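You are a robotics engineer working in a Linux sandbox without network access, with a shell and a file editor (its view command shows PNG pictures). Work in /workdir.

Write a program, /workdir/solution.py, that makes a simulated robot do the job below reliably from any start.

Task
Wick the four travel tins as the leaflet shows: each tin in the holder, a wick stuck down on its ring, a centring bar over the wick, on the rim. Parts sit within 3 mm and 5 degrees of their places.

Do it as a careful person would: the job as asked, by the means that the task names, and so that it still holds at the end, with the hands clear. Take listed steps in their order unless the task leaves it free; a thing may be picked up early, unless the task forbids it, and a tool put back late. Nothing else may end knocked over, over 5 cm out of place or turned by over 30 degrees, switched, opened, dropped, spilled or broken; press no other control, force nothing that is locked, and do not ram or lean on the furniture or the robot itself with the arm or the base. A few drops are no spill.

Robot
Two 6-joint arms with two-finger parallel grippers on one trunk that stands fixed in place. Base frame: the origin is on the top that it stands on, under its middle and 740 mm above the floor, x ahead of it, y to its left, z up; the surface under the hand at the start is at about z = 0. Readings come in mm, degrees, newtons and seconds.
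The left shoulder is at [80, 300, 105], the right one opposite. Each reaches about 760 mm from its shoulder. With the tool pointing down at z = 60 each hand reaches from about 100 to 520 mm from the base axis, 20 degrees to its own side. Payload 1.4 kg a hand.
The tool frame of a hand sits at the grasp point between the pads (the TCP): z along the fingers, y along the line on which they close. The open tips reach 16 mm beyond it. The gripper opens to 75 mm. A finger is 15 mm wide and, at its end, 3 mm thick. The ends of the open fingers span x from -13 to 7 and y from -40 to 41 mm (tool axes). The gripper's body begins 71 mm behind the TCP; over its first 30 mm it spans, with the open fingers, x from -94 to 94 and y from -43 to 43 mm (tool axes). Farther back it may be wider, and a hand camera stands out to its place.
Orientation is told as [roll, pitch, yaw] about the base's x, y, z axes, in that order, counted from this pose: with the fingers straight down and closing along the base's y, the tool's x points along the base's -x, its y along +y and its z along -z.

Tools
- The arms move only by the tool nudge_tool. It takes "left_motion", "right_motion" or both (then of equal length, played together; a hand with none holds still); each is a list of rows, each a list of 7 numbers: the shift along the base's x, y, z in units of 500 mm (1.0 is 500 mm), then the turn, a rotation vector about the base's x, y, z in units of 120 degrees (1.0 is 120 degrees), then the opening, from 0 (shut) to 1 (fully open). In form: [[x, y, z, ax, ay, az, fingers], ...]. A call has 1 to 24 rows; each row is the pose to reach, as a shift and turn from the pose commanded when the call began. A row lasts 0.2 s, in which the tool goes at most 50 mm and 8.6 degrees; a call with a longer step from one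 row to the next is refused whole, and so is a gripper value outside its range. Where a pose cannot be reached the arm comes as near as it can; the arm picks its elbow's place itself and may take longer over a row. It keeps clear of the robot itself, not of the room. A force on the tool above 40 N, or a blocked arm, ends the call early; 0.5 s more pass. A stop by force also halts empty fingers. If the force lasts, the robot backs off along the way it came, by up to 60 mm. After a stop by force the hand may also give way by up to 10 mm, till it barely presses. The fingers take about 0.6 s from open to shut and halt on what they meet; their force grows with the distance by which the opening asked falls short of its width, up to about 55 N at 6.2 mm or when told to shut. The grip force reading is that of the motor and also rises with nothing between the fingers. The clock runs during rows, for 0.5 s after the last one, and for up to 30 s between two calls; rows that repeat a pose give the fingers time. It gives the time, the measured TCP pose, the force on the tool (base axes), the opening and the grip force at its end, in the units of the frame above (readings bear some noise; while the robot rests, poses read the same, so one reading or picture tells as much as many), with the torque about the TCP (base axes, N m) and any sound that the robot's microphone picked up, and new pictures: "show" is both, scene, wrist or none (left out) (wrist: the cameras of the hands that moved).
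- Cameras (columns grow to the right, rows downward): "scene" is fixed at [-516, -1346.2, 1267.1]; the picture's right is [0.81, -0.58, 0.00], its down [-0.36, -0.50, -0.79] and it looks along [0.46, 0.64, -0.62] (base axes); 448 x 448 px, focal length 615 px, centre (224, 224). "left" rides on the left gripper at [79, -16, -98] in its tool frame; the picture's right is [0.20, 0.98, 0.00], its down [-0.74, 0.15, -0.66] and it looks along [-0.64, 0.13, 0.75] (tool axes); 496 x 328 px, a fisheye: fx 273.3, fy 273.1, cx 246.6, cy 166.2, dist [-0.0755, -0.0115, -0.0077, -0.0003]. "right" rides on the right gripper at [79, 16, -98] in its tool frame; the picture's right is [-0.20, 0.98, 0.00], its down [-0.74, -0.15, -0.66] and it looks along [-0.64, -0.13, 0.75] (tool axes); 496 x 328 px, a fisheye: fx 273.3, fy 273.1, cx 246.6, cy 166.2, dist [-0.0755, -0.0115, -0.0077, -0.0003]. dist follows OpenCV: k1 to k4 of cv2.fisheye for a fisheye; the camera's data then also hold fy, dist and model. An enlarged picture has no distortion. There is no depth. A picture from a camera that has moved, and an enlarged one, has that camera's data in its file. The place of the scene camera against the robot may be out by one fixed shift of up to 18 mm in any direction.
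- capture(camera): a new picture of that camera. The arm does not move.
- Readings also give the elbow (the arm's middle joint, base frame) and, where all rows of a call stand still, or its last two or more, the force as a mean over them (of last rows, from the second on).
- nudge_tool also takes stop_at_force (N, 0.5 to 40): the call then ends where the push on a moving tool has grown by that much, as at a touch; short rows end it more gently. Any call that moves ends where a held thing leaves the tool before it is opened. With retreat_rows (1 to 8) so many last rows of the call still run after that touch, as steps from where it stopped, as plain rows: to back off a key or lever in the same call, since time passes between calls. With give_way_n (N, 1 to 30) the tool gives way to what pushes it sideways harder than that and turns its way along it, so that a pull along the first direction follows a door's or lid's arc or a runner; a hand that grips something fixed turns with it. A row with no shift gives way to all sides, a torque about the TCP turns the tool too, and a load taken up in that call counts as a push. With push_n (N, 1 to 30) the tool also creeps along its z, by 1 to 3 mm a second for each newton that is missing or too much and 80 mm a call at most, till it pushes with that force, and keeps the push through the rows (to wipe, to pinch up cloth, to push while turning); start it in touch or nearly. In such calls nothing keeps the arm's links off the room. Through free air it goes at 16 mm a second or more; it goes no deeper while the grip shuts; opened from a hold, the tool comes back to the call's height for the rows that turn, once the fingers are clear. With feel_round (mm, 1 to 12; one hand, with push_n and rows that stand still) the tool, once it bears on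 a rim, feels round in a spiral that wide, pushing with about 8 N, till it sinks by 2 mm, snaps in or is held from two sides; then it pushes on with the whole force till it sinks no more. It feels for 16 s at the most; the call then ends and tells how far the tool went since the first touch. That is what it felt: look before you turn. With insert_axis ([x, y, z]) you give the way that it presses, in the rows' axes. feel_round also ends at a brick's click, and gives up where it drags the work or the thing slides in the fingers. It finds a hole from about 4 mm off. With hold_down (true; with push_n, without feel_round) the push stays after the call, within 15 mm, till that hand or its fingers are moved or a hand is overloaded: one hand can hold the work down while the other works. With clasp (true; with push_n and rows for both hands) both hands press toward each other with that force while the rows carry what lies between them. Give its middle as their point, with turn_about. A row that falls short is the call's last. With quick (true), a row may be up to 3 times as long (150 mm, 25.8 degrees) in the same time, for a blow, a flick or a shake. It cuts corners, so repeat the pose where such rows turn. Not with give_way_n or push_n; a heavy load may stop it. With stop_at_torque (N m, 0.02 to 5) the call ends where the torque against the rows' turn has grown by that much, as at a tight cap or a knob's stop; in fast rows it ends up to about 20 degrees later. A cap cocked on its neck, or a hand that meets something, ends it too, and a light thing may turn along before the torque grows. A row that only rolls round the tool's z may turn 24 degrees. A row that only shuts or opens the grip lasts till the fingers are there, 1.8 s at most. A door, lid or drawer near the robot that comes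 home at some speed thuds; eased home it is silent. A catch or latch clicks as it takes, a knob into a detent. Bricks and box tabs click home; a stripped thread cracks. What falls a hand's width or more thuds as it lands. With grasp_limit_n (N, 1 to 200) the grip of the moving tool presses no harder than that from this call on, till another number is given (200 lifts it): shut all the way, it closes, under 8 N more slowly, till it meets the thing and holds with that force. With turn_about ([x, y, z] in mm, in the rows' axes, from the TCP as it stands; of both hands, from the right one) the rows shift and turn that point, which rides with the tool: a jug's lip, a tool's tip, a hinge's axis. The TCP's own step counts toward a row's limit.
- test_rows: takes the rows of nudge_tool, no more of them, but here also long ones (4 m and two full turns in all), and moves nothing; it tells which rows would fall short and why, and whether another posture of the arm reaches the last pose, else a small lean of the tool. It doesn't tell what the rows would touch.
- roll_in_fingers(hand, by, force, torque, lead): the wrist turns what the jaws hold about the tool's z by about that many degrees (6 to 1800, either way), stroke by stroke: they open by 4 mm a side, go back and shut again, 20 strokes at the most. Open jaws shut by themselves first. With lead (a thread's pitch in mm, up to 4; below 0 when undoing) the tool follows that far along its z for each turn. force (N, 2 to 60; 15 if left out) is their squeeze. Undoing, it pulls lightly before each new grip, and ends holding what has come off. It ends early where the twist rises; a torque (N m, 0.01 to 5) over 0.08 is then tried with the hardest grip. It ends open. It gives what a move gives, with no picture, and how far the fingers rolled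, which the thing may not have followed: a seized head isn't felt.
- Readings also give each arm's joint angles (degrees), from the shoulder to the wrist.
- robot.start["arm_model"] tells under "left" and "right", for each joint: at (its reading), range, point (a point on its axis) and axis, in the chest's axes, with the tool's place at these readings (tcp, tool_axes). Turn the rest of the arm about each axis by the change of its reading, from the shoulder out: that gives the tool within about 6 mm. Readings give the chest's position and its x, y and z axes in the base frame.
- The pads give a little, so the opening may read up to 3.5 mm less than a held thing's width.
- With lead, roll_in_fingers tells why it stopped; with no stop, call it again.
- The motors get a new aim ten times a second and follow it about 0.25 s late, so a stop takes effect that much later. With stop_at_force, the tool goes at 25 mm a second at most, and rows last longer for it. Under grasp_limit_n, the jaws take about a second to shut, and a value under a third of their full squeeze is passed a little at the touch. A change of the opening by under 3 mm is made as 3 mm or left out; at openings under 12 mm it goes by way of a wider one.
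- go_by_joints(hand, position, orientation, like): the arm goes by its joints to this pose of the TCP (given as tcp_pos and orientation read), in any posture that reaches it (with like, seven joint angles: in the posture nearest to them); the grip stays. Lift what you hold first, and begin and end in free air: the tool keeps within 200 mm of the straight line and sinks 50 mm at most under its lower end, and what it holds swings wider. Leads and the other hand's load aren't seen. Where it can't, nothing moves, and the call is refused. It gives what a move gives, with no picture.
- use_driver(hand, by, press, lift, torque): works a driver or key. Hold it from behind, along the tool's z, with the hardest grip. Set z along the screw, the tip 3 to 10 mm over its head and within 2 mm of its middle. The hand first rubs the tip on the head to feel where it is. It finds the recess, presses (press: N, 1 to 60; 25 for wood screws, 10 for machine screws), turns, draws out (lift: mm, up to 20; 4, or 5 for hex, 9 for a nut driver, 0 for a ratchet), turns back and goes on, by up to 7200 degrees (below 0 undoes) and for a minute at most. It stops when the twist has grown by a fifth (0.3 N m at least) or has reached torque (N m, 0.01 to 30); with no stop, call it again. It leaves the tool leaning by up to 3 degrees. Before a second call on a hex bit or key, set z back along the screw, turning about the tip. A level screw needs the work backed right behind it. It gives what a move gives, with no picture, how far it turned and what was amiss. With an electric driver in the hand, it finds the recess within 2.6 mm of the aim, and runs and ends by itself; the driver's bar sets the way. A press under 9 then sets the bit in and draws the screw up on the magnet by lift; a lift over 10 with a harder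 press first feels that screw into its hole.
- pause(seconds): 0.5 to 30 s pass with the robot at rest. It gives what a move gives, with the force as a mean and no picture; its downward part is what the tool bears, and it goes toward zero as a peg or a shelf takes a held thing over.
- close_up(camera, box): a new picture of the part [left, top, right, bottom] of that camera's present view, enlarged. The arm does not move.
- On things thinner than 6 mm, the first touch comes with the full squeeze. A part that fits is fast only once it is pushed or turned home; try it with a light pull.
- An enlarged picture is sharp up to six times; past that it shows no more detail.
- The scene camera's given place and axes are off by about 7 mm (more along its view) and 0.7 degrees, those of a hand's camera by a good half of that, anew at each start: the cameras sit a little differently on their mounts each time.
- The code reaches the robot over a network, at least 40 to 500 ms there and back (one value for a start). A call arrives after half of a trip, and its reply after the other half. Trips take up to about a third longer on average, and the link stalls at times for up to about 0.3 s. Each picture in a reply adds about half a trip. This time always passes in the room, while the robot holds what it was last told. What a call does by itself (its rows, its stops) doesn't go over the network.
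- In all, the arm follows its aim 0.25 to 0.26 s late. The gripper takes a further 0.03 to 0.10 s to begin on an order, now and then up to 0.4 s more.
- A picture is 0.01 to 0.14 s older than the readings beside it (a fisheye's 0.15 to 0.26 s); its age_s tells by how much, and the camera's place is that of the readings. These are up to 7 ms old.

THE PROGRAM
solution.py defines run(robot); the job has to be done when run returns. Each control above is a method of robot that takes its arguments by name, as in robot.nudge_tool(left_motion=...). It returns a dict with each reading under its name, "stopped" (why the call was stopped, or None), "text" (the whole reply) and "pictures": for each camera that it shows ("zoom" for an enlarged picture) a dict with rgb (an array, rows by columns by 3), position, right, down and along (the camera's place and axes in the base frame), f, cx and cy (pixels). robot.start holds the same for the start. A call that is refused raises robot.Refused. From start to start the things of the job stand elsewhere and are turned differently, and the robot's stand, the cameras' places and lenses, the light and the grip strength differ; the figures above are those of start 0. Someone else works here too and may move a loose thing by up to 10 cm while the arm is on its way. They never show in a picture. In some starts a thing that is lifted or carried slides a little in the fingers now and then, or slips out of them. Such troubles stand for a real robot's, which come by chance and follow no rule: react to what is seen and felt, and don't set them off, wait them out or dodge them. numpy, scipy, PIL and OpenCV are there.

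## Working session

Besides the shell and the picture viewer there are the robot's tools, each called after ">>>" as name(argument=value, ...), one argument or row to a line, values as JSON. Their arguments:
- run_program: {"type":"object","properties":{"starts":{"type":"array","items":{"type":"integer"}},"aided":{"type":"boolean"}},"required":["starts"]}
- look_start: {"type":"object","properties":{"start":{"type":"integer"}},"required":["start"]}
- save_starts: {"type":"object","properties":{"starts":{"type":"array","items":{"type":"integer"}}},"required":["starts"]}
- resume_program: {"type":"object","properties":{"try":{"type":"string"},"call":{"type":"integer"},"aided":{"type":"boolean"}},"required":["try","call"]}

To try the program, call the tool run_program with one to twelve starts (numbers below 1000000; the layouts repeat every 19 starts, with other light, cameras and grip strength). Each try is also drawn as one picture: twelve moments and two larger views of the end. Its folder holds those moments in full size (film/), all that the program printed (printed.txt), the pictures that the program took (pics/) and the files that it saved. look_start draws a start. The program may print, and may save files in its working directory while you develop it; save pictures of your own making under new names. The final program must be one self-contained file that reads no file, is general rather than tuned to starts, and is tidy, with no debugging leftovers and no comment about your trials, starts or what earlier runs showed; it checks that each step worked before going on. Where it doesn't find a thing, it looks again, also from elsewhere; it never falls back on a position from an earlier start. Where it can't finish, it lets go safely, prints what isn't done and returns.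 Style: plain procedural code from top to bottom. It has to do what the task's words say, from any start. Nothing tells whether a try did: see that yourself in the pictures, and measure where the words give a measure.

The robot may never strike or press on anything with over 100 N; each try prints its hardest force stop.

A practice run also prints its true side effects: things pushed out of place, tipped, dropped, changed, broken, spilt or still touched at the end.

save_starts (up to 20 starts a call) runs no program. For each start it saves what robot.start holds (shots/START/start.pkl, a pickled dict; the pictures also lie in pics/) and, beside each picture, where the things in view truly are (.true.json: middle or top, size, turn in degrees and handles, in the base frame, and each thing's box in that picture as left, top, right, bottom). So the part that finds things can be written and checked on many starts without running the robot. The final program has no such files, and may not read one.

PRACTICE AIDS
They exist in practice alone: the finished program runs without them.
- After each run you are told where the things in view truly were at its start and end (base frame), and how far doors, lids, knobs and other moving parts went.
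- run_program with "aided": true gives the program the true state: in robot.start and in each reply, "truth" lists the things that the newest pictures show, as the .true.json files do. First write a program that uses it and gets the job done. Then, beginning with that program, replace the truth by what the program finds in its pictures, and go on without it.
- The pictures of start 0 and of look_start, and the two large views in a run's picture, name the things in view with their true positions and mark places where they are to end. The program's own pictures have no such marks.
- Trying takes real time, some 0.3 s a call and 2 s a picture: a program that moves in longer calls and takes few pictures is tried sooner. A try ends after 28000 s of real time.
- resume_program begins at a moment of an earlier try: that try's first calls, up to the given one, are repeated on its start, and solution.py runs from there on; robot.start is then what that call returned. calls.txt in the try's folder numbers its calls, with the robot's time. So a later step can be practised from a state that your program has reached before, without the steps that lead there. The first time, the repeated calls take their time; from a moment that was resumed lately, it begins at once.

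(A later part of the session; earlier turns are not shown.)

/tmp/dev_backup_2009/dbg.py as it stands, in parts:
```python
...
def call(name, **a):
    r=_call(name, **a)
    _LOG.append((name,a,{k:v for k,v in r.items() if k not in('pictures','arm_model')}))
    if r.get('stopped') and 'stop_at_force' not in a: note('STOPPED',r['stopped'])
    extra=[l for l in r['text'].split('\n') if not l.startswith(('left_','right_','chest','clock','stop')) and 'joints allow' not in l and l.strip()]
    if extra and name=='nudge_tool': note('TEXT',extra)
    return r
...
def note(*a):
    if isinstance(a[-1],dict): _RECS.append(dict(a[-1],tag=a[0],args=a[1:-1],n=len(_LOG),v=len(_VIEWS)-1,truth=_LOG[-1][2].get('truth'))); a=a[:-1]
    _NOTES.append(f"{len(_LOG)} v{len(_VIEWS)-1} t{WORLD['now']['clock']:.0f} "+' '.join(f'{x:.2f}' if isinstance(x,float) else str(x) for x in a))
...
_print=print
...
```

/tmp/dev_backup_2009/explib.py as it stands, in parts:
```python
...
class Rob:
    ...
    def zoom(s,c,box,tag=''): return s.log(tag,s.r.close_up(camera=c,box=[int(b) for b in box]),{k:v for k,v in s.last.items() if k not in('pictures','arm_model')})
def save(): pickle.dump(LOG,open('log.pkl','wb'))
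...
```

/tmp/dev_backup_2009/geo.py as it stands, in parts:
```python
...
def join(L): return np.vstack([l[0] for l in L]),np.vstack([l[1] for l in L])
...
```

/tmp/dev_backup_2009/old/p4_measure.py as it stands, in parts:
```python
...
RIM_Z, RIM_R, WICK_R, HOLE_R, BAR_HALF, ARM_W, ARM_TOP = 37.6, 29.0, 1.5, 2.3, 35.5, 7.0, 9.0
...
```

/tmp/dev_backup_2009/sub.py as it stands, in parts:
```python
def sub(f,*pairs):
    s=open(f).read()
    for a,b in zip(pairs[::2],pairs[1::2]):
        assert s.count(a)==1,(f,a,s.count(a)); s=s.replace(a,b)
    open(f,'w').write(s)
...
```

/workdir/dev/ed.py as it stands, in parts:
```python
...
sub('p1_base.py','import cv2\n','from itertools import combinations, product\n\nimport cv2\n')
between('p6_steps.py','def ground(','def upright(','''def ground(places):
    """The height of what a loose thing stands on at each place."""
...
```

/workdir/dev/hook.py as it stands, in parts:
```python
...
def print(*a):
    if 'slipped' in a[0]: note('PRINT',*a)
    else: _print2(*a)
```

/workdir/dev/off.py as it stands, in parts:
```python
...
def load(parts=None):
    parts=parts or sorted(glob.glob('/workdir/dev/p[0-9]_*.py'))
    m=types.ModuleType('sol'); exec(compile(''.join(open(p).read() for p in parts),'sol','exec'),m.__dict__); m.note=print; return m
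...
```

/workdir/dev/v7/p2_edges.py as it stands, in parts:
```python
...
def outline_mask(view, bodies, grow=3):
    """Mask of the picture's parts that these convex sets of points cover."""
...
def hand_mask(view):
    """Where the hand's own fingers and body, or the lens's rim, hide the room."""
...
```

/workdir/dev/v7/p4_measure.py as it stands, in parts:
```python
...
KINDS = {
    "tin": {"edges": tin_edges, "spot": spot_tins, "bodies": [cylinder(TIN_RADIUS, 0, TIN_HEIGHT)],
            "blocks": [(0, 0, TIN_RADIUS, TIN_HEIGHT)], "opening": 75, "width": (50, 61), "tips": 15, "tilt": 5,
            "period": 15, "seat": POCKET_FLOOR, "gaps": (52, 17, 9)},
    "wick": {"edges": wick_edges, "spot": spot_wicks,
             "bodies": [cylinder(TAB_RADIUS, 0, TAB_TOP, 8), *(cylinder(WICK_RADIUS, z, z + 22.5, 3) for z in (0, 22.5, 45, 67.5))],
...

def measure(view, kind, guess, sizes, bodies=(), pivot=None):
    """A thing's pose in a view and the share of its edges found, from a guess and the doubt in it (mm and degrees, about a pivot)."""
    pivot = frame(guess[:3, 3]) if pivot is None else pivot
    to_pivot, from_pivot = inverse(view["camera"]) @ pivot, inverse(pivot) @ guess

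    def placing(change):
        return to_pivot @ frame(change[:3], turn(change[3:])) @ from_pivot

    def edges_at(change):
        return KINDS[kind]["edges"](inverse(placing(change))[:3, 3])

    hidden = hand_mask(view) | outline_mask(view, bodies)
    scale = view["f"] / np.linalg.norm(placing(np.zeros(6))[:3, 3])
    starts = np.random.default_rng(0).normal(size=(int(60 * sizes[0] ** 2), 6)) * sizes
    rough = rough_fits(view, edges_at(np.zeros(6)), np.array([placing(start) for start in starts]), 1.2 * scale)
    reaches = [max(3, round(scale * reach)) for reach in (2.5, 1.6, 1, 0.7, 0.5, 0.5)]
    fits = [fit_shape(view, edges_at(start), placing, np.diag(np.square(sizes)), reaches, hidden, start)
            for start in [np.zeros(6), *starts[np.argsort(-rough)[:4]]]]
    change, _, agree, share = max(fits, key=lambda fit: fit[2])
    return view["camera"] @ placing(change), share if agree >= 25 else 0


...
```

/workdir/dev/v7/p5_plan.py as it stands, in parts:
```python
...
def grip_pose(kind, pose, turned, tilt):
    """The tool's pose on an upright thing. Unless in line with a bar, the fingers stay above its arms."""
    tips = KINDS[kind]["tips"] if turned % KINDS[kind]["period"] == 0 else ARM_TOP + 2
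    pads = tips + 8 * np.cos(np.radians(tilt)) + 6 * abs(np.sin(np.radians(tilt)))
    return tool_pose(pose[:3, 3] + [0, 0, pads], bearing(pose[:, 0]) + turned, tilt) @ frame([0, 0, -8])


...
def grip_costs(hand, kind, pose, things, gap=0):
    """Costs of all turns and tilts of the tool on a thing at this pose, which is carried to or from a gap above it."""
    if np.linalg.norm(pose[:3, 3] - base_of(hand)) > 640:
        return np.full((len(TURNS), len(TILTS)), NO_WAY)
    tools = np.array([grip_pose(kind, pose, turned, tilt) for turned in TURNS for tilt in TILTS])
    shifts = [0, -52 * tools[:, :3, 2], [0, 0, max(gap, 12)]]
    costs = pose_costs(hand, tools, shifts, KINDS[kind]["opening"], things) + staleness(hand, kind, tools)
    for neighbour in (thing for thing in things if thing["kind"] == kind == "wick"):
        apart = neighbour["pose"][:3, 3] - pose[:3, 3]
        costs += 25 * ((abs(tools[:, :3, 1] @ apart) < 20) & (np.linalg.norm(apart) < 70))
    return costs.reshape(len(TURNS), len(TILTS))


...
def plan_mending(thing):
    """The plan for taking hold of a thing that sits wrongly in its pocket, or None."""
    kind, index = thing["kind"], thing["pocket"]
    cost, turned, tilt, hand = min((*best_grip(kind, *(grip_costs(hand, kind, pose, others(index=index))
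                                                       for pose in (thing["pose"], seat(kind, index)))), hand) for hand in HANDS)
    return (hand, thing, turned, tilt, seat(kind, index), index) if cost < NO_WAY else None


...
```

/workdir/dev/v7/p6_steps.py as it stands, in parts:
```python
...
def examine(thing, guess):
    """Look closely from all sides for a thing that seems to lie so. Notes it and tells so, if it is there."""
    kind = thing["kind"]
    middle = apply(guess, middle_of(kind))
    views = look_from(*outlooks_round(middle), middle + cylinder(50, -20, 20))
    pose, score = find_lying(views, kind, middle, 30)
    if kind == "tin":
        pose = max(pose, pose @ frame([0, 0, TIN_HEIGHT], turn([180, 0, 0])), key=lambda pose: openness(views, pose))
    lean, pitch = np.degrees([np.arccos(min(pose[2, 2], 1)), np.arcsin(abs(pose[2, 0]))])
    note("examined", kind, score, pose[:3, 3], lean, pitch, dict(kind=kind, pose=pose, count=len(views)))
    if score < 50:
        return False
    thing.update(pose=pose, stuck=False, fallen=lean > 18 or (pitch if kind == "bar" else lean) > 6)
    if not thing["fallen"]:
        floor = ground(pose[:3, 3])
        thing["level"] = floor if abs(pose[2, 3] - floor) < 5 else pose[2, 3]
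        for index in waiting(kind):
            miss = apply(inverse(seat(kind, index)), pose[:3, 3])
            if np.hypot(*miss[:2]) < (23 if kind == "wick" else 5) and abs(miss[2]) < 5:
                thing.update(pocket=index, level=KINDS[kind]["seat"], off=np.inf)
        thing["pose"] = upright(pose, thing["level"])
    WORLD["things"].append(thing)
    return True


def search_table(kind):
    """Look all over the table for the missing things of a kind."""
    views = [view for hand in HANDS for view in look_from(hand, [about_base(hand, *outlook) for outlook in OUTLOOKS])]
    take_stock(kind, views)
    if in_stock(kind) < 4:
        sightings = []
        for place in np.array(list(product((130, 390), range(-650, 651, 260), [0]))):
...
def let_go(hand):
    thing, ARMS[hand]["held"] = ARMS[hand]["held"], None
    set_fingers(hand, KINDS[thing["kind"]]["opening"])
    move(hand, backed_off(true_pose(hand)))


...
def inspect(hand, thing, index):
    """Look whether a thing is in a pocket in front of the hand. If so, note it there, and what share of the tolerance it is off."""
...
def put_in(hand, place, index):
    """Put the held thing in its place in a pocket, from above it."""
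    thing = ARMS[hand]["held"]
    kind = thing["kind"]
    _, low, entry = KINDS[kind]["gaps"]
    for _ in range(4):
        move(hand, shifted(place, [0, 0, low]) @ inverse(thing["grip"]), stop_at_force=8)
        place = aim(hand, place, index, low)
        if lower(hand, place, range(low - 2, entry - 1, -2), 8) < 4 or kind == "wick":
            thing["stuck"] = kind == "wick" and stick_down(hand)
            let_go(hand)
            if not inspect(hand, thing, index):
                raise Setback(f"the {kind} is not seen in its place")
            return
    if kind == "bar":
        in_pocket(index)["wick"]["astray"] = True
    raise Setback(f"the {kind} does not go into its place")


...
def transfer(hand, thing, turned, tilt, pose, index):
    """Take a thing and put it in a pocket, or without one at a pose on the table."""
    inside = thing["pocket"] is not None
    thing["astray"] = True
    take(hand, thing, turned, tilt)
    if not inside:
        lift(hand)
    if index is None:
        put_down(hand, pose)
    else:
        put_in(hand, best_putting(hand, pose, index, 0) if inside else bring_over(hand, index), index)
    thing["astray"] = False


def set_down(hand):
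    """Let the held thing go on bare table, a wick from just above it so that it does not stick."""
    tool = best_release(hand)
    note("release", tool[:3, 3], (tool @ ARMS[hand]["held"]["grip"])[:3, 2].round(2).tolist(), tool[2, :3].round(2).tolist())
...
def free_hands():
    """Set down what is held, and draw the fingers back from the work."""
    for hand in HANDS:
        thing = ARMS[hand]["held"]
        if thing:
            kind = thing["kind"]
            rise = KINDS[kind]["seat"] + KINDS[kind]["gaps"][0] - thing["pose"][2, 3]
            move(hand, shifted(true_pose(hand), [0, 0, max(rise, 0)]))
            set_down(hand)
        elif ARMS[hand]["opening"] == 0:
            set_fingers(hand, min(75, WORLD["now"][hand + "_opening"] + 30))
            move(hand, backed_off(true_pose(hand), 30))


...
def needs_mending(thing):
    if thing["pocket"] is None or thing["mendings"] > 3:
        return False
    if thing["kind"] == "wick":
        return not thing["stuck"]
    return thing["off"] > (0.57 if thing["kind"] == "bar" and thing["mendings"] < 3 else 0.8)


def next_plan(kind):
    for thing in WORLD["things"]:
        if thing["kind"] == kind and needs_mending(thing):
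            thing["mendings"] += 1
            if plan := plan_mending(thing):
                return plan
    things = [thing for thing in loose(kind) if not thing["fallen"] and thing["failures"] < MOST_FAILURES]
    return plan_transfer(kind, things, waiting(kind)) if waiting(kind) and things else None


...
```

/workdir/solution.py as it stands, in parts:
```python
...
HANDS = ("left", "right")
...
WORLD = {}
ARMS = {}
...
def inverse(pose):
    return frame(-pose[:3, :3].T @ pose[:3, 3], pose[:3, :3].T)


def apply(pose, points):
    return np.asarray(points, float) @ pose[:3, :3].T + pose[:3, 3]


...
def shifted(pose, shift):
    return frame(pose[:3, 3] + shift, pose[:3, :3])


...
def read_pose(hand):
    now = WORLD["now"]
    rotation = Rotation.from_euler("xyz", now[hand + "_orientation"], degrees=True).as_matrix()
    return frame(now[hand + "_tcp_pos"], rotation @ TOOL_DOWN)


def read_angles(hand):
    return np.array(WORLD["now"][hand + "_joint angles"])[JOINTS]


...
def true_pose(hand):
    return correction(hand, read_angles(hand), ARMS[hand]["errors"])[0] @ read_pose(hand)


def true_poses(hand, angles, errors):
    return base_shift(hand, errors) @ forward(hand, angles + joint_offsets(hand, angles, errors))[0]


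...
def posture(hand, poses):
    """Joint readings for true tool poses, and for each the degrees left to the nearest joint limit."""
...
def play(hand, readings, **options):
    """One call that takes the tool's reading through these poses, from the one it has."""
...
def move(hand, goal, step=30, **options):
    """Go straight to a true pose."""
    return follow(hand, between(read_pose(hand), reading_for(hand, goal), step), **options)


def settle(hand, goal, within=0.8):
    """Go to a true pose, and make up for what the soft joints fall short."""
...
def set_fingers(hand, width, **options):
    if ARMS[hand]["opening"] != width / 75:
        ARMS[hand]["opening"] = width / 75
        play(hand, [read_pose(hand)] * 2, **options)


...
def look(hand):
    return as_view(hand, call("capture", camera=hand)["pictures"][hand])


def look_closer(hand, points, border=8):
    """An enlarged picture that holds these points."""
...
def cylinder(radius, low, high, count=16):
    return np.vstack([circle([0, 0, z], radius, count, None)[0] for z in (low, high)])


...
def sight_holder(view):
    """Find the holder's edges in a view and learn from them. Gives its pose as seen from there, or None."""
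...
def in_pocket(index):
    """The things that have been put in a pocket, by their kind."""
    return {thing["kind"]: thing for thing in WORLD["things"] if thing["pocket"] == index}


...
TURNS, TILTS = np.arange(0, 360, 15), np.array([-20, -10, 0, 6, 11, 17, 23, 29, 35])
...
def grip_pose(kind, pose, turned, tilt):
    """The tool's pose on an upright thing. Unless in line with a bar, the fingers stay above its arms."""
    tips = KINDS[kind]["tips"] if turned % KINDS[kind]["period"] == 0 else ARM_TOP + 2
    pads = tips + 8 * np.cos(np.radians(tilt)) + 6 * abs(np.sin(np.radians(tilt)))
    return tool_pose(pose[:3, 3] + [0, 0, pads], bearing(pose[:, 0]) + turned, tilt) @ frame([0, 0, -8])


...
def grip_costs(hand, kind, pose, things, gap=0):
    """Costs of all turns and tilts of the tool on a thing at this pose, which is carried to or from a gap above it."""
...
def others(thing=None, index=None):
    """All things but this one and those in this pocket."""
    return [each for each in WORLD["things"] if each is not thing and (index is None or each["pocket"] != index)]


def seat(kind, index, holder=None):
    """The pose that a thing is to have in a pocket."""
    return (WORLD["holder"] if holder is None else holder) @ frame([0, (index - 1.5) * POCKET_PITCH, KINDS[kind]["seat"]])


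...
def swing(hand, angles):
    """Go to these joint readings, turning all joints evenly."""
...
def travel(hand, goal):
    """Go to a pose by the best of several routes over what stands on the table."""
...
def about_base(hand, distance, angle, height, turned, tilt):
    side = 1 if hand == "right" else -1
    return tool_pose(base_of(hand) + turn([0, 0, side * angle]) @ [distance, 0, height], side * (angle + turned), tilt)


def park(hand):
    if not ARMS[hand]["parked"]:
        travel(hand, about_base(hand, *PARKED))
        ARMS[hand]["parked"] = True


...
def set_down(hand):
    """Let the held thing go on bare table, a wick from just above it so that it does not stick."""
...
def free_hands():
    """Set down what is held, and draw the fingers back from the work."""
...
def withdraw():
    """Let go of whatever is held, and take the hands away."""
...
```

```bash
cd /workdir/dev; cat g0.py g1.py g2.py dbg.py hook.py; cp v7/solution.py ../solution.py; ls /workdir /workdir/tries 2>/dev/null | head -60
```

```text
import numpy as np
def run(robot):
    h='right'; S={'o':0}
    def go(dz,dx=0,dy=0,n=2,ramp=False,**k):
        S['r']=robot.nudge_tool(right_motion=[[dx/500*f,dy/500*f,dz/500*f,0,0,0,S['o']] for f in (np.arange(1,n+1)/n if ramp else [1]*n)],**k); return S['r']
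    def show(tag):
        r=S['r']; t=robot.capture(camera=h)['truth']
        s=sorted((x['name'][-4:],[int(v) for v in x['centre']],x['tilt']) for x in t if abs(x['centre'][1]+40)<50 and abs(x['centre'][0]-320)<50 and ('tin' in x['name'] or 'wick' in x['name']))
        extra=[l for l in r['text'].split('\n') if not l.startswith(('left_','right_','chest','clock','stop')) and 'joints allow' not in l and l.strip()]
        print(tag,r['right_tcp_pos'],r['right_wrist_force'],r['right_opening'],s,extra or '')
    def press(F):
        for k in range(12):
            r=go(-2,n=3)

            if r['right_wrist_force'][2]>F: break
        show('press %g'%F)
    def fingers(w):
        S['o']=w/75; go(0,grasp_limit_n=30); show('fingers %g'%w)
    go(0)
    def lean(n):
        fingers(24)
        w=np.radians(48.6); side=np.array([-np.sin(w),np.cos(w)]); p=np.array(S['r']['right_tcp_pos'])
        go(12,n=3,ramp=True); go(0,*(side*8),n=3,ramp=True)
        for k in range(n): go(0,*(side*3.5),n=3,ramp=True); show('lean %d'%k)
        go(0,*(p-S['r']['right_tcp_pos'])[:2],n=10,ramp=True); show('back')
    def tip():
        fingers(24); S['o']=1; go(0); 
        go(44-S['r']['right_tcp_pos'][2],n=8,ramp=True); S['o']=0; go(0,grasp_limit_n=15); show('tin held')
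        go(30,n=10,ramp=True); go(40,n=8,ramp=True); show('lifted')
        w=np.radians(48.6); ax=np.array([-np.sin(w),np.cos(w),0])
        for k in range(2):
            S['r']=robot.nudge_tool(right_motion=[[0,0,0,*(ax*-20/120*f),0] for f in np.arange(1,9)/8]); show('tipped')


import pickle as _pk, traceback as _tb, time as _time
np.set_printoptions(suppress=True,linewidth=200,precision=1)
_LOG=[]; _NOTES=[]; _VIEWS=[]
_call=call
def call(name, **a):
    r=_call(name, **a)
    _LOG.append((name,a,{k:v for k,v in r.items() if k not in('pictures','arm_model')}))
    if r.get('stopped') and 'stop_at_force' not in a: note('STOPPED',r['stopped'])
    extra=[l for l in r['text'].split('\n') if not l.startswith(('left_','right_','chest','clock','stop')) and 'joints allow' not in l and l.strip()]
    if extra and name=='nudge_tool': note('TEXT',extra)
    return r
_RECS=[]
def note(*a):
    if isinstance(a[-1],dict): _RECS.append(dict(a[-1],tag=a[0],args=a[1:-1],n=len(_LOG),v=len(_VIEWS)-1,truth=_LOG[-1][2].get('truth'))); a=a[:-1]
    _NOTES.append(f"{len(_LOG)} v{len(_VIEWS)-1} t{WORLD['now']['clock']:.0f} "+' '.join(f'{x:.2f}' if isinstance(x,float) else str(x) for x in a))
_as_view=as_view
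def as_view(hand,picture):
    v=_as_view(hand,picture); v['n']=len(_LOG)
    d={k:x for k,x in v.items() if k!='image'}; d['mount']=ARMS[hand]['mount'].copy(); d['errors']=ARMS[hand]['errors'].copy(); d['things']=[dict(t) for t in WORLD['things']]
    d['rgb']=cv2.imencode('.png',v['rgb'])[1]
    _VIEWS.append(d)
    return v
_print=print
def print(*a): note('PRINT',*a); _print(len(_LOG),*a)
_run=run
def run(robot):
    t0=_time.process_time()
    try: _run(robot)
    except Exception: print(_tb.format_exc()[-700:])
    finally:
        _print('clock',WORLD['now']['clock'],'calls',len(_LOG),'views',len(_VIEWS),'cpu',round(_time.process_time()-t0))
        open('notes.txt','w').write('\n'.join(_NOTES)+'\n')
        _pk.dump(dict(log=_LOG,recs=_RECS,views=_VIEWS,arms={h:{k:v for k,v in a.items() if k!='views'} for h,a in ARMS.items()},world={k:v for k,v in WORLD.items() if k not in('robot','now')}),open('log.pkl','wb'))


# dev only: let things go in mid-carry
_rng=np.random.default_rng(); _DROP={'left':None,'chance':dict(tin=CH_TIN,wick=CH_WICK,bar=CH_BAR),'n':0}
_call2=call
def call(name, **a):
    hand='left' if 'left_motion' in a else 'right'
    if name=='nudge_tool' and _DROP['left'] is not None and ARMS[hand]['held']:
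        rows=a[hand+'_motion']; k=_DROP['left']; _DROP['left']-=len(rows)
        if k<len(rows):
            _DROP['left']=None; _DROP['n']+=1; op=min(1,(WORLD['now'][hand+'_opening']+22)/75)
            if _rng.random()<0.5:
                ax=read_pose(hand)[:3,1]*_rng.choice([-1,1])+read_pose(hand)[:3,0]*_rng.uniform(-1,1); ax=unit(ax*[1,1,0])*8/120; b=np.array(rows[k])
                rows=rows[:k+1]+[list(b+np.r_[0,0,min(j,3)*0.02,ax*j,0]) for j in range(1,7)]; k=len(rows); rows+=[rows[-1]]*3
            rows=[r if i<k else r[:6]+[op] for i,r in enumerate(rows[:k+3])]
            a[hand+'_motion']=rows; _call2(name,**a); note('DROP',ARMS[hand]['held']['kind'],k)
            _call2(name,**{hand+'_motion':[[0,0,0.08,0,0,0,op]]})
            return _call2(name,**{hand+'_motion':[[0]*7]*2})
    return _call2(name,**a)
_lift=lift
def lift(hand):
    t=ARMS[hand]['held']; _DROP['left']=None
    if _rng.random()<_DROP['chance'][t['kind']] and not t.get('dropped') and _DROP['n']<MAXDROPS: _DROP['left']=int(_rng.integers(3,20))
    _lift(hand)
_lower=lower
def lower(*a): _DROP['left']=None; return _lower(*a)
_put_in=put_in
def put_in(*a): _DROP['left']=None; return _put_in(*a)
_print2=print
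def print(*a):
    if 'slipped' in a[0]: note('PRINT',*a)
    else: _print2(*a)
/workdir:
dev
pics
runs
shots
solution.py
start0
```

View /workdir/start0/pics/000_scene.png

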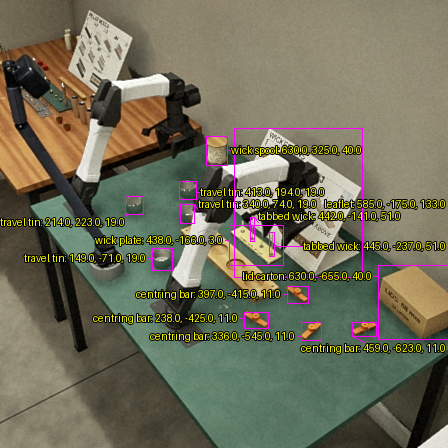

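```bash
cd /workdir; ls runs | tail -30; ls runs/027_start159 runs/027_start159/film; cat dev/tr.py; cat dev/w1.py; cat dev/sub.py
```

```text
025_start139
025_start140
025_start141
026_start142
026_start144
026_start145
026_start147
026_start148
026_start149
027_start150
027_start151
027_start152
027_start153
027_start154
027_start155
027_start156
027_start157
027_start158
027_start159
028_start125
029_start125
030_start125
031_start125
032_start125
033_start125
034_start125
035_start125
036_start125
037_start125
038_start125
runs/027_start159:
calls.txt
film
film.png
pics
printed.txt
solution.py

runs/027_start159/film:
00_0s.png
01_26s.png
02_49s.png
03_73s.png
04_125s.png
05_162s.png
06_191s.png
07_241s.png
08_302s.png
09_374s.png
10_464s.png
11_572s.png
import pickle,sys
# tr.py run from to name : calls with truth of things by name
D=pickle.load(open(f'../runs/{sys.argv[1]}/log.pkl','rb')); a,b=int(sys.argv[2]),int(sys.argv[3]); nm=sys.argv[4] if len(sys.argv)>4 else None
N={}
for l in open(f'../runs/{sys.argv[1]}/notes.txt'): N.setdefault(int(l.split()[0]),[]).append(l.rstrip().split(' ',1)[1][:150])
last=set()
for i in range(a-1,min(b,len(D['log']))):
    n,ar,r=D['log'][i]
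    h='left' if 'left_motion' in ar else 'right'
    if n=='nudge_tool' and '-q' not in sys.argv: print(i+1,h[0],len(ar[h+'_motion']),r[h+'_tcp_pos'],r[h+'_orientation'],r[h+'_opening'],'F',r[h+'_wrist_force'][2],(r['stopped'] or '')[16:70])
    if nm and r.get('truth'):
        cur={(tuple(int(x) for x in t['centre']),int(t['yaw']),t['tilt']) for t in r['truth'] if nm in t['name']}
        if cur-last: print(i+1,'   truth',*sorted(cur-last))
        last|=cur
    for l in N.get(i+1,[]): print(i+1,'  ',l)
import pickle,glob,sys,numpy as np
np.set_printoptions(suppress=True,linewidth=200,precision=1)
rows=[]
for d in sorted(glob.glob('../runs/0'+sys.argv[1]+'_*/log.pkl')):
    D=pickle.load(open(d,'rb')); last=None
    for r in D['recs']:
        if r.get('kind')!='wick': continue
        if r['tag']=='aim' and r['args'][0]==8: last=r
        if r['tag']=='sits' and last is not None and r['args'][0]>0.55:
            share,miss,lean,tw=r['args']; t=r['truth']
            w=r['place'][:3,3]-r['camera'][:3,3]; u=w[:2]/np.linalg.norm(w[:2]); v=np.array([-u[1],u[0]])
            m=(r['pose']-r['place'])[:2,3]
            tr=None
            if t:
                W=[x for x in t if 'wick' in x['name'] and 'tabbed' in x['name'] and np.hypot(*(np.array(x['centre'])[:2]-r['place'][:2,3]))<30]
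                T=[x for x in t if 'travel tin' in x['name'] and np.hypot(*(np.array(x['centre'])[:2]-r['place'][:2,3]))<30]
                if W and T: tr=np.array(W[0]['centre'])[:2]-np.array(T[0]['centre'])[:2]; tilt=W[0]['tilt']
            rows.append((np.hypot(*m),d[8:20],r['n'],m@u,m@v,lean,None if tr is None else (round(tr@u,1),round(tr@v,1),tilt),last['args'][1]))
            last=None
rows.sort(key=lambda r:-r[0])
for r in rows[:22]: print('%.1f %s %d along %.1f across %.1f lean %.1f'%r[:6],r[6],r[7])
a=np.array([r[3:5] for r in rows]); print(len(a),'mean',a.mean(0).round(2).tolist(),'sd',a.std(0).round(2).tolist(),np.percentile([r[0] for r in rows],[50,75,90,95,99]))
b=np.array([(*r[3:5],*r[6][:2]) for r in rows if r[6]]); print('truth mean',b[:,2:].mean(0).round(2).tolist(),'sd',b[:,2:].std(0).round(2).tolist(),'diff',(b[:,:2]-b[:,2:]).mean(0).round(2).tolist(),(b[:,:2]-b[:,2:]).std(0).round(2).tolist())
def sub(f,*pairs):
    s=open(f).read()
    for a,b in zip(pairs[::2],pairs[1::2]):
        assert s.count(a)==1,(f,a,s.count(a)); s=s.replace(a,b)
    open(f,'w').write(s)
def between(f,a,b,new):
    s=open(f).read(); i=s.index(a); j=s.index(b,i+1) if b else len(s); open(f,'w').write(s[:i]+new+s[j:])
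```

```bash
cd /workdir; ls pics | head; ls runs | head -20; ls runs/001*/ runs/001*/pics | head -60; ls dev/*.png
```

```text
all_scene0.png
all_scene1.png
z.png
z1.png
002_start4
003_start4
004_start4
005_start4
006_start1
006_start10
006_start4
007_start4
008_start4
009_start4
010_start4
011_start4
012_start1
012_start10
012_start12
012_start13
012_start15
012_start17
012_start6
012_start8
dev/chk159.png
dev/chk_027_start154.png
dev/chk_027_start159.png
dev/m.pngls: cannot access 'runs/001*/': No such file or directory
ls: cannot access 'runs/001*/pics': No such file or directory
```

```bash
cd /workdir; ls runs/002_start4/pics runs/003_start4/pics | head -60; ls -la pics; ls dev/old
```

```text
runs/002_start4/pics:
000_left.json
000_left.png
000_right.json
000_right.png
000_scene.json
000_scene.png
001_zoom.json
001_zoom.png
002_zoom.json
002_zoom.png
003_zoom.json
003_zoom.png
004_zoom.json
004_zoom.png
005_zoom.json
005_zoom.png
006_zoom.json
006_zoom.png
007_zoom.json
007_zoom.png
008_zoom.json
008_zoom.png
009_zoom.json
009_zoom.png
010_zoom.json
010_zoom.png

runs/003_start4/pics:
000_left.json
000_left.png
000_right.json
000_right.png
000_scene.json
000_scene.png
005_right.json
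005_right.png
006_zoom.json
006_zoom.png
011_right.json
011_right.png
012_zoom.json
012_zoom.png
016_right.json
016_right.png
018_zoom.json
018_zoom.png
022_right.json
022_right.png
023_zoom.json
023_zoom.png
028_right.json
028_right.png
029_zoom.json
029_zoom.png
033_right.json
033_right.png
035_zoom.json
035_zoom.png
039_right.json
total 7212
drwxr-xr-x 2 agent agent    4096 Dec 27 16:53 .
drwxr-xr-x 7 agent agent    4096 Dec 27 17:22 ..
-rw-r--r-- 1 agent agent 3896677 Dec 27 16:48 all_scene0.png
-rw-r--r-- 1 agent agent 2379637 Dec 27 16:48 all_scene1.png
-rw-r--r-- 1 agent agent  960250 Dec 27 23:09 z.png
-rw-r--r-- 1 agent agent  132162 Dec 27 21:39 z1.png
p1_base.py
p2_edges.py
p3_find.py
p4_measure.py
```

```bash
cd /workdir; python3 -c "
from PIL import Image
import glob
fs=sorted(glob.glob('runs/002_start4/pics/*zoom.png'))
ims=[Image.open(f).convert('RGB').resize((300,300)) for f in fs]
M=Image.new('RGB',(1500,600))
for i,m in enumerate(ims): M.paste(m,(i%5*300,i//5*300))
M.save('dev/m.png')"
```

```text
(no output)
```

View /workdir/dev/m.png

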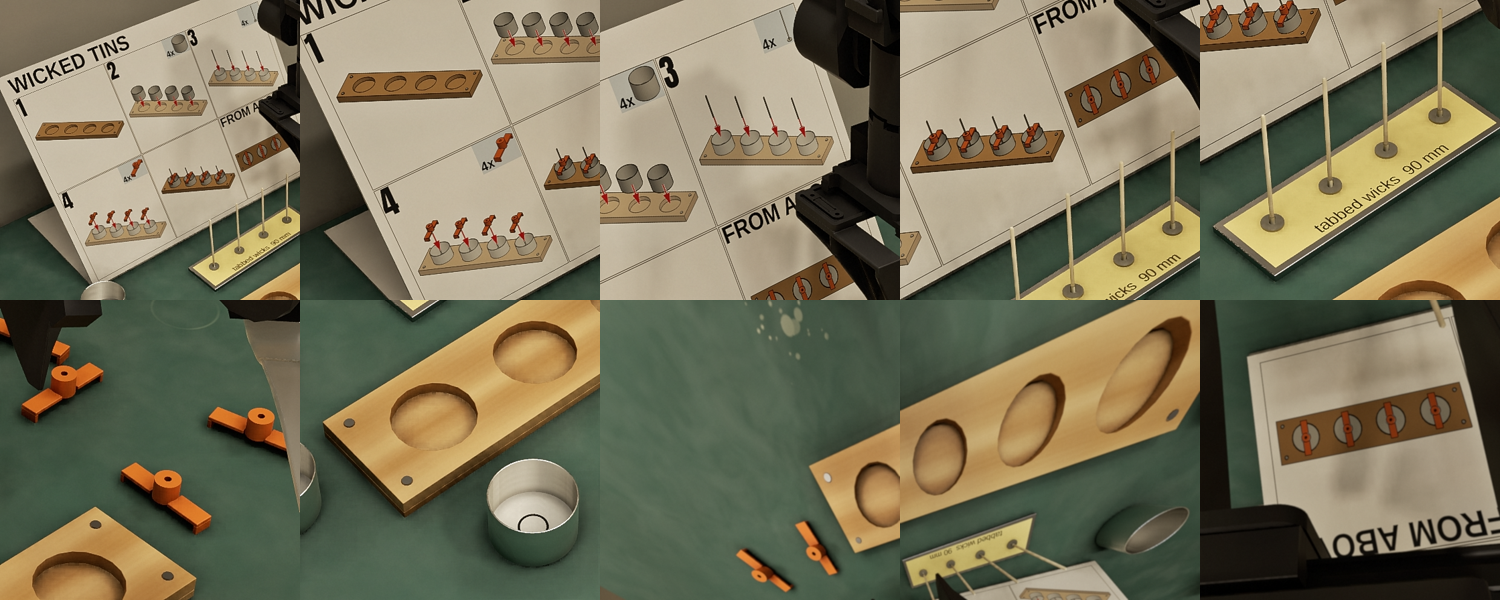

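```bash
cd /workdir/dev; export OMP_NUM_THREADS=1 OPENBLAS_NUM_THREADS=1; python3 - <<'E'
import pickle,numpy as np
D=pickle.load(open('../runs/023_start125/log.pkl','rb'))
print(D['arms']['right']['range'],D['arms']['right']['axes'].round(2),D['arms']['left']['axes'].round(2))
for n,a,r in D['log'][::-1]:
    if r.get('truth'): print(r['truth'][:3]); break
print(D['world']['holder'].round(1))
E
sed -n '/^def /p' p2_edges.py p3_find.py p4_tumbled.py
```

```text
[[-148.  173.]
 [ -88.  118.]
 [   2.  175.]
 [ -88.   88.]
 [   2.  178.]
 [-118.  118.]] [[ 0.  0.  1.]
 [-0.  1.  0.]
 [-0.  1.  0.]
 [-0.  1.  0.]
 [-1. -0. -0.]
 [ 0.  0. -1.]] [[ 0.  0. -1.]
 [ 0.  1.  0.]
 [ 0.  1.  0.]
 [ 0.  1.  0.]
 [ 1. -0.  0.]
 [-0.  0.  1.]]
[{'name': 'travel tin', 'centre': [320.0, -219.0, 25.0], 'size': [58.0, 58.0, 38.0], 'yaw': 173.0, 'tilt': 0, 'foot_top_z': [6.0, 44.0]}, {'name': 'tabbed wick', 'centre': [319.0, -41.0, 55.0], 'size': [15.0, 15.0, 90.0], 'yaw': 65.0, 'tilt': 2, 'foot_top_z': [10.0, 100.0]}, {'name': 'centring bar', 'centre': [320.0, -310.0, 48.0], 'size': [71.0, 18.0, 22.0], 'yaw': 180.0, 'tilt': 0, 'foot_top_z': [38.0, 59.0]}]
[[   1.   -0.    0.  305.]
 [   0.    1.    0. -170.]
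 [   0.    0.    1.    0.]
 [   0.    0.    0.    1.]]
def circle(centre, radius, count, look_as):
def line(start, end, count, look_as):
def rectangle(half_x, half_y, height, spacing, look_as):
def only(edge, keep):
def outline_mask(view, bodies, grow=3):
def cylinder(radius, low, high, count=16):
def hand_mask(view):
def joined(edges):
def edges_in_picture(view, points, tangents):
def colours_at(image, places):
def edge_strength(steps, looks):
def rough_fits(view, edges, poses, blur):
def find_edges(view, points, tangents, looks, reach, hidden):
def fit_shape(view, edges, placing, spread, reaches, hidden, start=None, noise=1.2):
def pocket(index):
def holder_edges():
def update_camera(view):
def learn_from(view, change, spread):
def sight_holder(view):
def find_fingertips(hand, views):
def learn_table_colour(hand, views):
def against_table(view):
def colour_classes(view):
def top_view(views, height, cell=2):
def stencil(half_length, half_width, yaw, cell, round_ends=False):
def best_places(grid, scores, least, apart):
def shape_means(shares, inside, outside, size, band, yaw, cell, round_ends=False):
def spot_holder(views):
def spot_tins(views):
def spot_bars(views):
def spot_plate(views):
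def spot_wicks(views):
def is_solid(shape, points):
def outlines(kind):
def outline_places(view, kind, poses, stride=1):
def disc(radius):
def accounted_for(view, kind, scale, things):
def evidence_in(view, kind, place, things):
def softened(evidence, blur):
def looked_up(image, places):
def agreement(evidence, kind, poses, stride):
def middle_of(kind):
def climb(evidence, kind, poses, blurs):
def find_lying(views, kind, place, reach):
def openness(views, pose):
def level_shift(view, thing):
```

```bash
cd /workdir/dev; cat > audit.py <<'E'


# dev only: tip each finished tin about its bar's long axis and read the true tilts
def audit():
    out=[]
    for index in range(4):
        th=in_pocket(index)
        if 'wick' not in th: out.append('-'); continue
        try:
            pose=shifted(seat('tin',index),[0,0,8]); plans=[]
            for hand in HANDS:
                c=grip_costs(hand,'tin',pose,others(index=index),60)+np.square((TILTS-5)/5)
                plans+=[(c[t,k],hand,TURNS[t],TILTS[k]) for t in (0,12) for k in range(len(TILTS))]
            _,hand,turned,tilt=min(plans); tool=grip_pose('tin',pose,turned,tilt)
            park(HANDS[hand=='left']); set_fingers(hand,75); travel(hand,shifted(tool,[0,0,85]))
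            sight_holder(look(hand)); settle(hand,shifted(tool,[0,0,40]),1); move(hand,tool,15); settle(hand,tool,0.8)
            tin=th['tin']; tin['pose']=seat('tin',index); ARMS[hand]['opening']=0; play(hand,[read_pose(hand)]*2,grasp_limit_n=20)
            tin['grip']=inverse(true_pose(hand))@tin['pose']; ARMS[hand]['held']=tin
            WORLD['things']=[t for t in WORLD['things'] if t['pocket']!=index or t is tin]; tin['pocket']=None
            move(hand,shifted(true_pose(hand),[0,0,20]),5); move(hand,shifted(true_pose(hand),[0,0,110]),20)
            def truth():
                T=call('capture',camera=hand)['truth']; p=tin['pose'][:3,3]
                near={k:[t for t in T if n in t['name'] and np.linalg.norm(np.array(t['centre'])-p)<85] for k,n in (('tin','travel tin'),('wick','tabbed'),('bar','centring'))}
                return {k:v[0] if v else None for k,v in near.items()}
            a=posture(hand,about_base(hand,260,-55,200,0,0))[0][0]; a[5]=read_angles(hand)[5]; a[3]=np.clip(a[3]-tilt*np.cos(np.radians(a[5])),-85,85); swing(hand,a)
            t0=truth()
            C=np.array([[*a[:3],x,y,z] for x in range(-80,80,3) for y in range(60,121,6) for z in range(-110,111,10)]); P=true_poses(hand,C,ARMS[hand]['errors'])@tin['grip']
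            cost=abs(P[:,2,2]-np.cos(np.radians(72)))*3+abs(P[:,2,0])*3+abs(C-a).sum(1)/2000; b=C[cost.argmin()]
            m=a.copy(); m[4:]=b[4:]; swing(hand,m); swing(hand,b); call('pause',seconds=1); t1=truth()
            def show(t): return '/'.join('x' if v is None else str(v['tilt']) for v in t.values())
            d=None if not(t1['tin'] and t1['wick']) else round(float(np.linalg.norm(np.array(t1['tin']['centre'])-t1['wick']['centre'])))
            look_closer(hand,apply(tin['pose'],cylinder(40,0,95)))
            out.append(f"{show(t0)}>{show(t1)} d{d}"); note('AUDIT',index,out[-1])
            swing(hand,m); swing(hand,a); set_down(hand)
        except Setback as s:
            out.append(str(s)); 
            try: free_hands()
            except Setback: pass
    _print('AUDIT',' | '.join(out))
_report=report
def report():
    _report(); audit(); withdraw()
E
cat > build_audit.sh <<'E'
cd /workdir/dev; cat p[0-9]_*.py dbg.py audit.py $1 > ../solution.py; python3 -c "import ast;ast.parse(open('../solution.py').read())"
E
sh build_audit.sh
```

```text
(no output)
```

>>> run_program(
  starts=[160,161,163],
  aided=true,
)

```text
start 160: the program ran to its end; ended at 704 s after 521 calls; force stops 0; side effects: none; picture: runs/039_start160/film.png
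truly, at the start (base frame, mm): travel tin middle [137.0, -59.0, 19.0], turned 167.0 degrees; tabbed wick middle [463.0, -143.0, 51.0], turned 91.0 degrees; centring bar middle [445.0, -412.0, 11.0], turned -18.0 degrees; travel tin middle [378.0, 87.0, 19.0], turned 75.0 degrees; tabbed wick middle [463.0, -191.0, 51.0], turned 91.0 degrees; centring bar middle [399.0, -277.0, 11.0], turned 92.0 degrees; travel tin middle [507.0, 210.0, 19.0], turned 62.0 degrees; tabbed wick middle [464.0, -239.0, 51.0], turned 91.0 degrees; centring bar middle [283.0, -423.0, 11.0], turned -137.0 degrees; travel tin middle [233.0, 81.0, 19.0], turned 86.0 degrees; tabbed wick middle [465.0, -287.0, 51.0], turned 91.0 degrees; centring bar middle [184.0, -526.0, 11.0], turned 78.0 degrees; wick plate middle [459.0, -215.0, 3.0], turned -89.0 degrees; wick spool middle [630.0, 325.0, 40.0], turned 90.0 degrees; leaflet middle [612.0, -156.0, 133.0], turned -90.0 degrees; lid carton middle [630.0, -655.0, 40.0], turned -97.0 degrees
truly, at the end (base frame, mm): travel tin middle [351.0, -409.0, 19.0], turned 125.0 degrees; tabbed wick middle [355.0, -394.0, 47.0], turned -7.0 degrees; centring bar middle [355.0, -394.0, 44.0], turned -26.0 degrees; travel tin middle [136.0, -521.0, 19.0], turned -15.0 degrees; tabbed wick middle [140.0, 1.0, 49.0], turned 111.0 degrees; centring bar middle [116.0, -522.0, 42.0], turned 114.0 degrees; travel tin middle [257.0, -537.0, 19.0], turned -38.0 degrees; tabbed wick middle [260.0, -536.0, 47.0], turned 56.0 degrees; centring bar middle [138.0, 1.0, 42.0], turned -114.0 degrees; travel tin middle [158.0, 0.0, 19.0], turned 82.0 degrees; tabbed wick middle [117.0, -523.0, 49.0], turned 63.0 degrees; centring bar middle [261.0, -537.0,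 44.0], turned 145.0 degrees; wick plate middle [459.0, -215.0, 3.0], turned -89.0 degrees
143 Trying again: the tin is not where it was.
421 All four tins are wicked.
AUDIT 8/8/8>73/78/77 d38 | 7/8/7>71/72/71 d30 | 8/8/8>74/78/77 d38 | 6/6/6>72/77/75 d38
clock 703.8 calls 521 views 123 cpu 77

start 161: the program ran to its end; ended at 745 s after 459 calls; force stops 0; side effects: none; picture: runs/039_start161/film.png
truly, at the start (base frame, mm): travel tin middle [183.0, -130.0, 19.0], turned 104.0 degrees; tabbed wick middle [434.0, -92.0, 51.0], turned 98.0 degrees; centring bar middle [271.0, -563.0, 11.0], turned 55.0 degrees; travel tin middle [174.0, 213.0, 19.0], turned 7.0 degrees; tabbed wick middle [440.0, -140.0, 51.0], turned 98.0 degrees; centring bar middle [423.0, -490.0, 11.0], turned 58.0 degrees; travel tin middle [204.0, 68.0, 19.0], turned 69.0 degrees; tabbed wick middle [447.0, -188.0, 51.0], turned 98.0 degrees; centring bar middle [437.0, -362.0, 11.0], turned -127.0 degrees; travel tin middle [313.0, 210.0, 19.0], turned 48.0 degrees; tabbed wick middle [454.0, -235.0, 51.0], turned 98.0 degrees; centring bar middle [178.0, -268.0, 11.0], turned 152.0 degrees; wick plate middle [439.0, -164.0, 3.0], turned -82.0 degrees; leaflet middle [611.0, -181.0, 133.0], turned -89.0 degrees; wick spool middle [630.0, 325.0, 40.0], turned 90.0 degrees; lid carton middle [630.0, -655.0, 40.0], turned -97.0 degrees
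truly, at the end (base frame, mm): travel tin middle [245.0, -556.0, 19.0], turned 23.0 degrees; tabbed wick middle [202.0, -41.0, 49.0], turned 150.0 degrees; centring bar middle [203.0, -40.0, 42.0], turned -119.0 degrees; travel tin middle [124.0, -596.0, 19.0], turned -143.0 degrees; tabbed wick middle [281.0, -524.0, 26.0], turned -167.0 degrees; centring bar middle [294.0, -512.0, 12.0], turned -35.0 degrees; travel tin middle [325.0, -476.0, 19.0], turned -46.0 degrees; tabbed wick middle [106.0, -603.0, 49.0], turned 16.0 degrees; centring bar middle [106.0, -604.0, 42.0], turned 95.0 degrees; travel tin middle [184.0, -37.0, 19.0], turned 73.0 degrees; tabbed wick middle [336.0, -449.0, 48.0], turned 45.0 degrees; centring bar middle [336.0, -450.0, 42.0], turned 136.0 degrees
360 All four tins are wicked.
AUDIT 6/6/6>73/76/74 d37 | 7/7/7>72/76/76 d38 | 7/7/7>73/77/76 d38 | 6/6/6>72/76/76 d37
clock 745.2 calls 459 views 107 cpu 62

start 163: the program ran to its end; ended at 769 s after 465 calls; force stops 0; side effects: none; picture: runs/039_start163/film.png
truly, at the start (base frame, mm): travel tin middle [136.0, 73.0, 19.0], turned -114.0 degrees; tabbed wick middle [470.0, -57.0, 51.0], turned 79.0 degrees; centring bar middle [339.0, -458.0, 11.0], turned 171.0 degrees; travel tin middle [557.0, 113.0, 19.0], turned -158.0 degrees; tabbed wick middle [461.0, -104.0, 51.0], turned 79.0 degrees; centring bar middle [222.0, -436.0, 11.0], turned -151.0 degrees; travel tin middle [360.0, 175.0, 19.0], turned -170.0 degrees; tabbed wick middle [451.0, -151.0, 51.0], turned 79.0 degrees; centring bar middle [434.0, -312.0, 11.0], turned 33.0 degrees; travel tin middle [240.0, 57.0, 19.0], turned 56.0 degrees; tabbed wick middle [442.0, -198.0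, 51.0], turned 79.0 degrees; centring bar middle [364.0, -579.0, 11.0], turned 78.0 degrees; wick plate middle [451.0, -127.0, 3.0], turned -101.0 degrees; leaflet middle [619.0, -175.0, 133.0], turned -90.0 degrees; wick spool middle [630.0, 325.0, 40.0], turned 90.0 degrees; lid carton middle [630.0, -655.0, 40.0], turned -97.0 degrees
truly, at the end (base frame, mm): travel tin middle [140.0, -599.0, 19.0], turned 53.0 degrees; tabbed wick middle [292.0, -517.0, 41.0], turned 49.0 degrees; centring bar middle [383.0, -486.0, 42.0], turned 151.0 degrees; travel tin middle [386.0, -467.0, 19.0], turned 162.0 degrees; tabbed wick middle [182.0, -580.0, 28.0], turned -81.0 degrees; centring bar middle [294.0, -516.0, 46.0], turned 141.0 degrees; travel tin middle [209.0, -80.0, 19.0], turned -137.0 degrees; tabbed wick middle [381.0, -485.0, 49.0], turned 58.0 degrees; centring bar middle [202.0, -569.0, 12.0], turned -51.0 degrees; travel tin middle [282.0, -525.0, 19.0], turned -48.0 degrees; tabbed wick middle [217.0, -84.0, 48.0], turned 148.0 degrees; centring bar middle [217.0, -84.0, 43.0], turned -123.0 degrees
369 All four tins are wicked.
AUDIT 8/9/8>72/76/75 d37 | 8/8/8>72/77/76 d37 | 8/8/8>72/77/76 d37 | 7/7/7>72/72/71 d30
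clock 768.4 calls 465 views 106 cpu 61
```

```bash
cd /workdir/dev; python3 - <<'E'
from sub import *
sub('p4_measure.py',
'''def measure(view, kind''','''def bar_over(kind, pose):
    """The bar, if any, that lies on the rim over a tin or wick at this pose, as a list."""
    return [thing for thing in WORLD["things"] if thing["kind"] == "bar" != kind and thing["pocket"] is not None
            and np.linalg.norm((thing["pose"] - pose)[:2, 3]) < 20]


def measure(view, kind''',
'''    hidden = hand_mask(view) | outline_mask(view, bodies)
''','''    hidden = hand_mask(view) | outline_mask(view, sum(map(bodies_of, bar_over(kind, guess)), list(bodies)))
''')
sub('p5_plan.py',
'''Unless in line with a bar, the fingers stay above its arms."""
    tips = KINDS[kind]["tips"] if turned % KINDS[kind]["period"] == 0 else ARM_TOP + 2
''','''Unless in line with a bar, the fingers stay above its arms; on a wick, above its hub."""
    tips = KINDS[kind]["tips"] + 9 * len(bar_over(kind, pose)) if turned % KINDS[kind]["period"] == 0 else ARM_TOP + 2
''',
'''    return costs.reshape(len(TURNS), len(TILTS))
''','''    for bar in bar_over(kind, pose):
        costs += 15 * np.square(tools[:, :3, 0] @ bar["pose"][:3, 0])
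    return costs.reshape(len(TURNS), len(TILTS))
''')
sub('p6_steps.py',
'''    _, low, entry = KINDS[kind]["gaps"]
''','''    _, low, entry = KINDS[kind]["gaps"]
    if kind == "bar":
        in_pocket(index)["wick"].update(stuck=False, mendings=0)
''',
'''    thing["astray"] = False


def set_down''','''    thing["astray"] = False
    for bar in bar_over(thing["kind"], thing["pose"]):
        bar["astray"] = not inspect(hand, bar, index)


def set_down''',
'''        if thing:
            kind = thing["kind"]
''','''        if thing and bar_over(thing["kind"], thing["pose"]):
            let_go(hand)
        elif thing:
            kind = thing["kind"]
''',
'''        return not thing["stuck"]
''','''        return not thing["stuck"] or thing["off"] > (0.57 if thing["mendings"] < 3 else 0.8)
''',
'''def next_plan(kind):
    for thing in WORLD["things"]:
        if thing["kind"] == kind and needs_mending(thing):
            thing["mendings"] += 1
            if plan := plan_mending(thing):
                return plan
    things =''','''def next_mending(things):
    for thing in filter(needs_mending, things):
        thing["mendings"] += 1
        if plan := plan_mending(thing):
            return plan
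    return None


def next_plan(kind):
    if plan := next_mending(thing for thing in WORLD["things"] if thing["kind"] == kind and not bar_over(kind, thing["pose"])):
        return plan
    things =''',
'''            return True
    return False


def withdraw''','''            return True
    # Threading a bar can rock a tab loose, so at last each wick is pressed home once more.
    if plan := next_mending(thing for thing in WORLD["things"] if thing["kind"] == "wick"):
        note("PLAN", "press", plan[0], plan[1]["pose"][:2, 3], *plan[2:4], plan[4][:2, 3], plan[5])
        transfer(*plan)
    return bool(plan)


def withdraw''')
E
python3 - <<'E'
import sys; sys.path.insert(0,'/workdir/dev')
from sub import *
sub('/workdir/dev/audit.py',"    out=[]\n","""    out=[]; _print('OFF',[[round(t['off'],1) for t in in_pocket(i).values()] for i in range(4)],'presses',sum('PLAN press' in n for n in _NOTES))
""",
'''out.append(f"{show(t0)}>{show(t1)} d{d}"); note('AUDIT',index,out[-1])''',
'''out.append('stuck' if d and d<33 and abs(t1['tin']['tilt']-t1['wick']['tilt'])<3 else f"{show(t1)} d{d}"); note('AUDIT',index,show(t0),show(t1),d)''')
E
sh build_audit.sh
```

```text
(no output)
```

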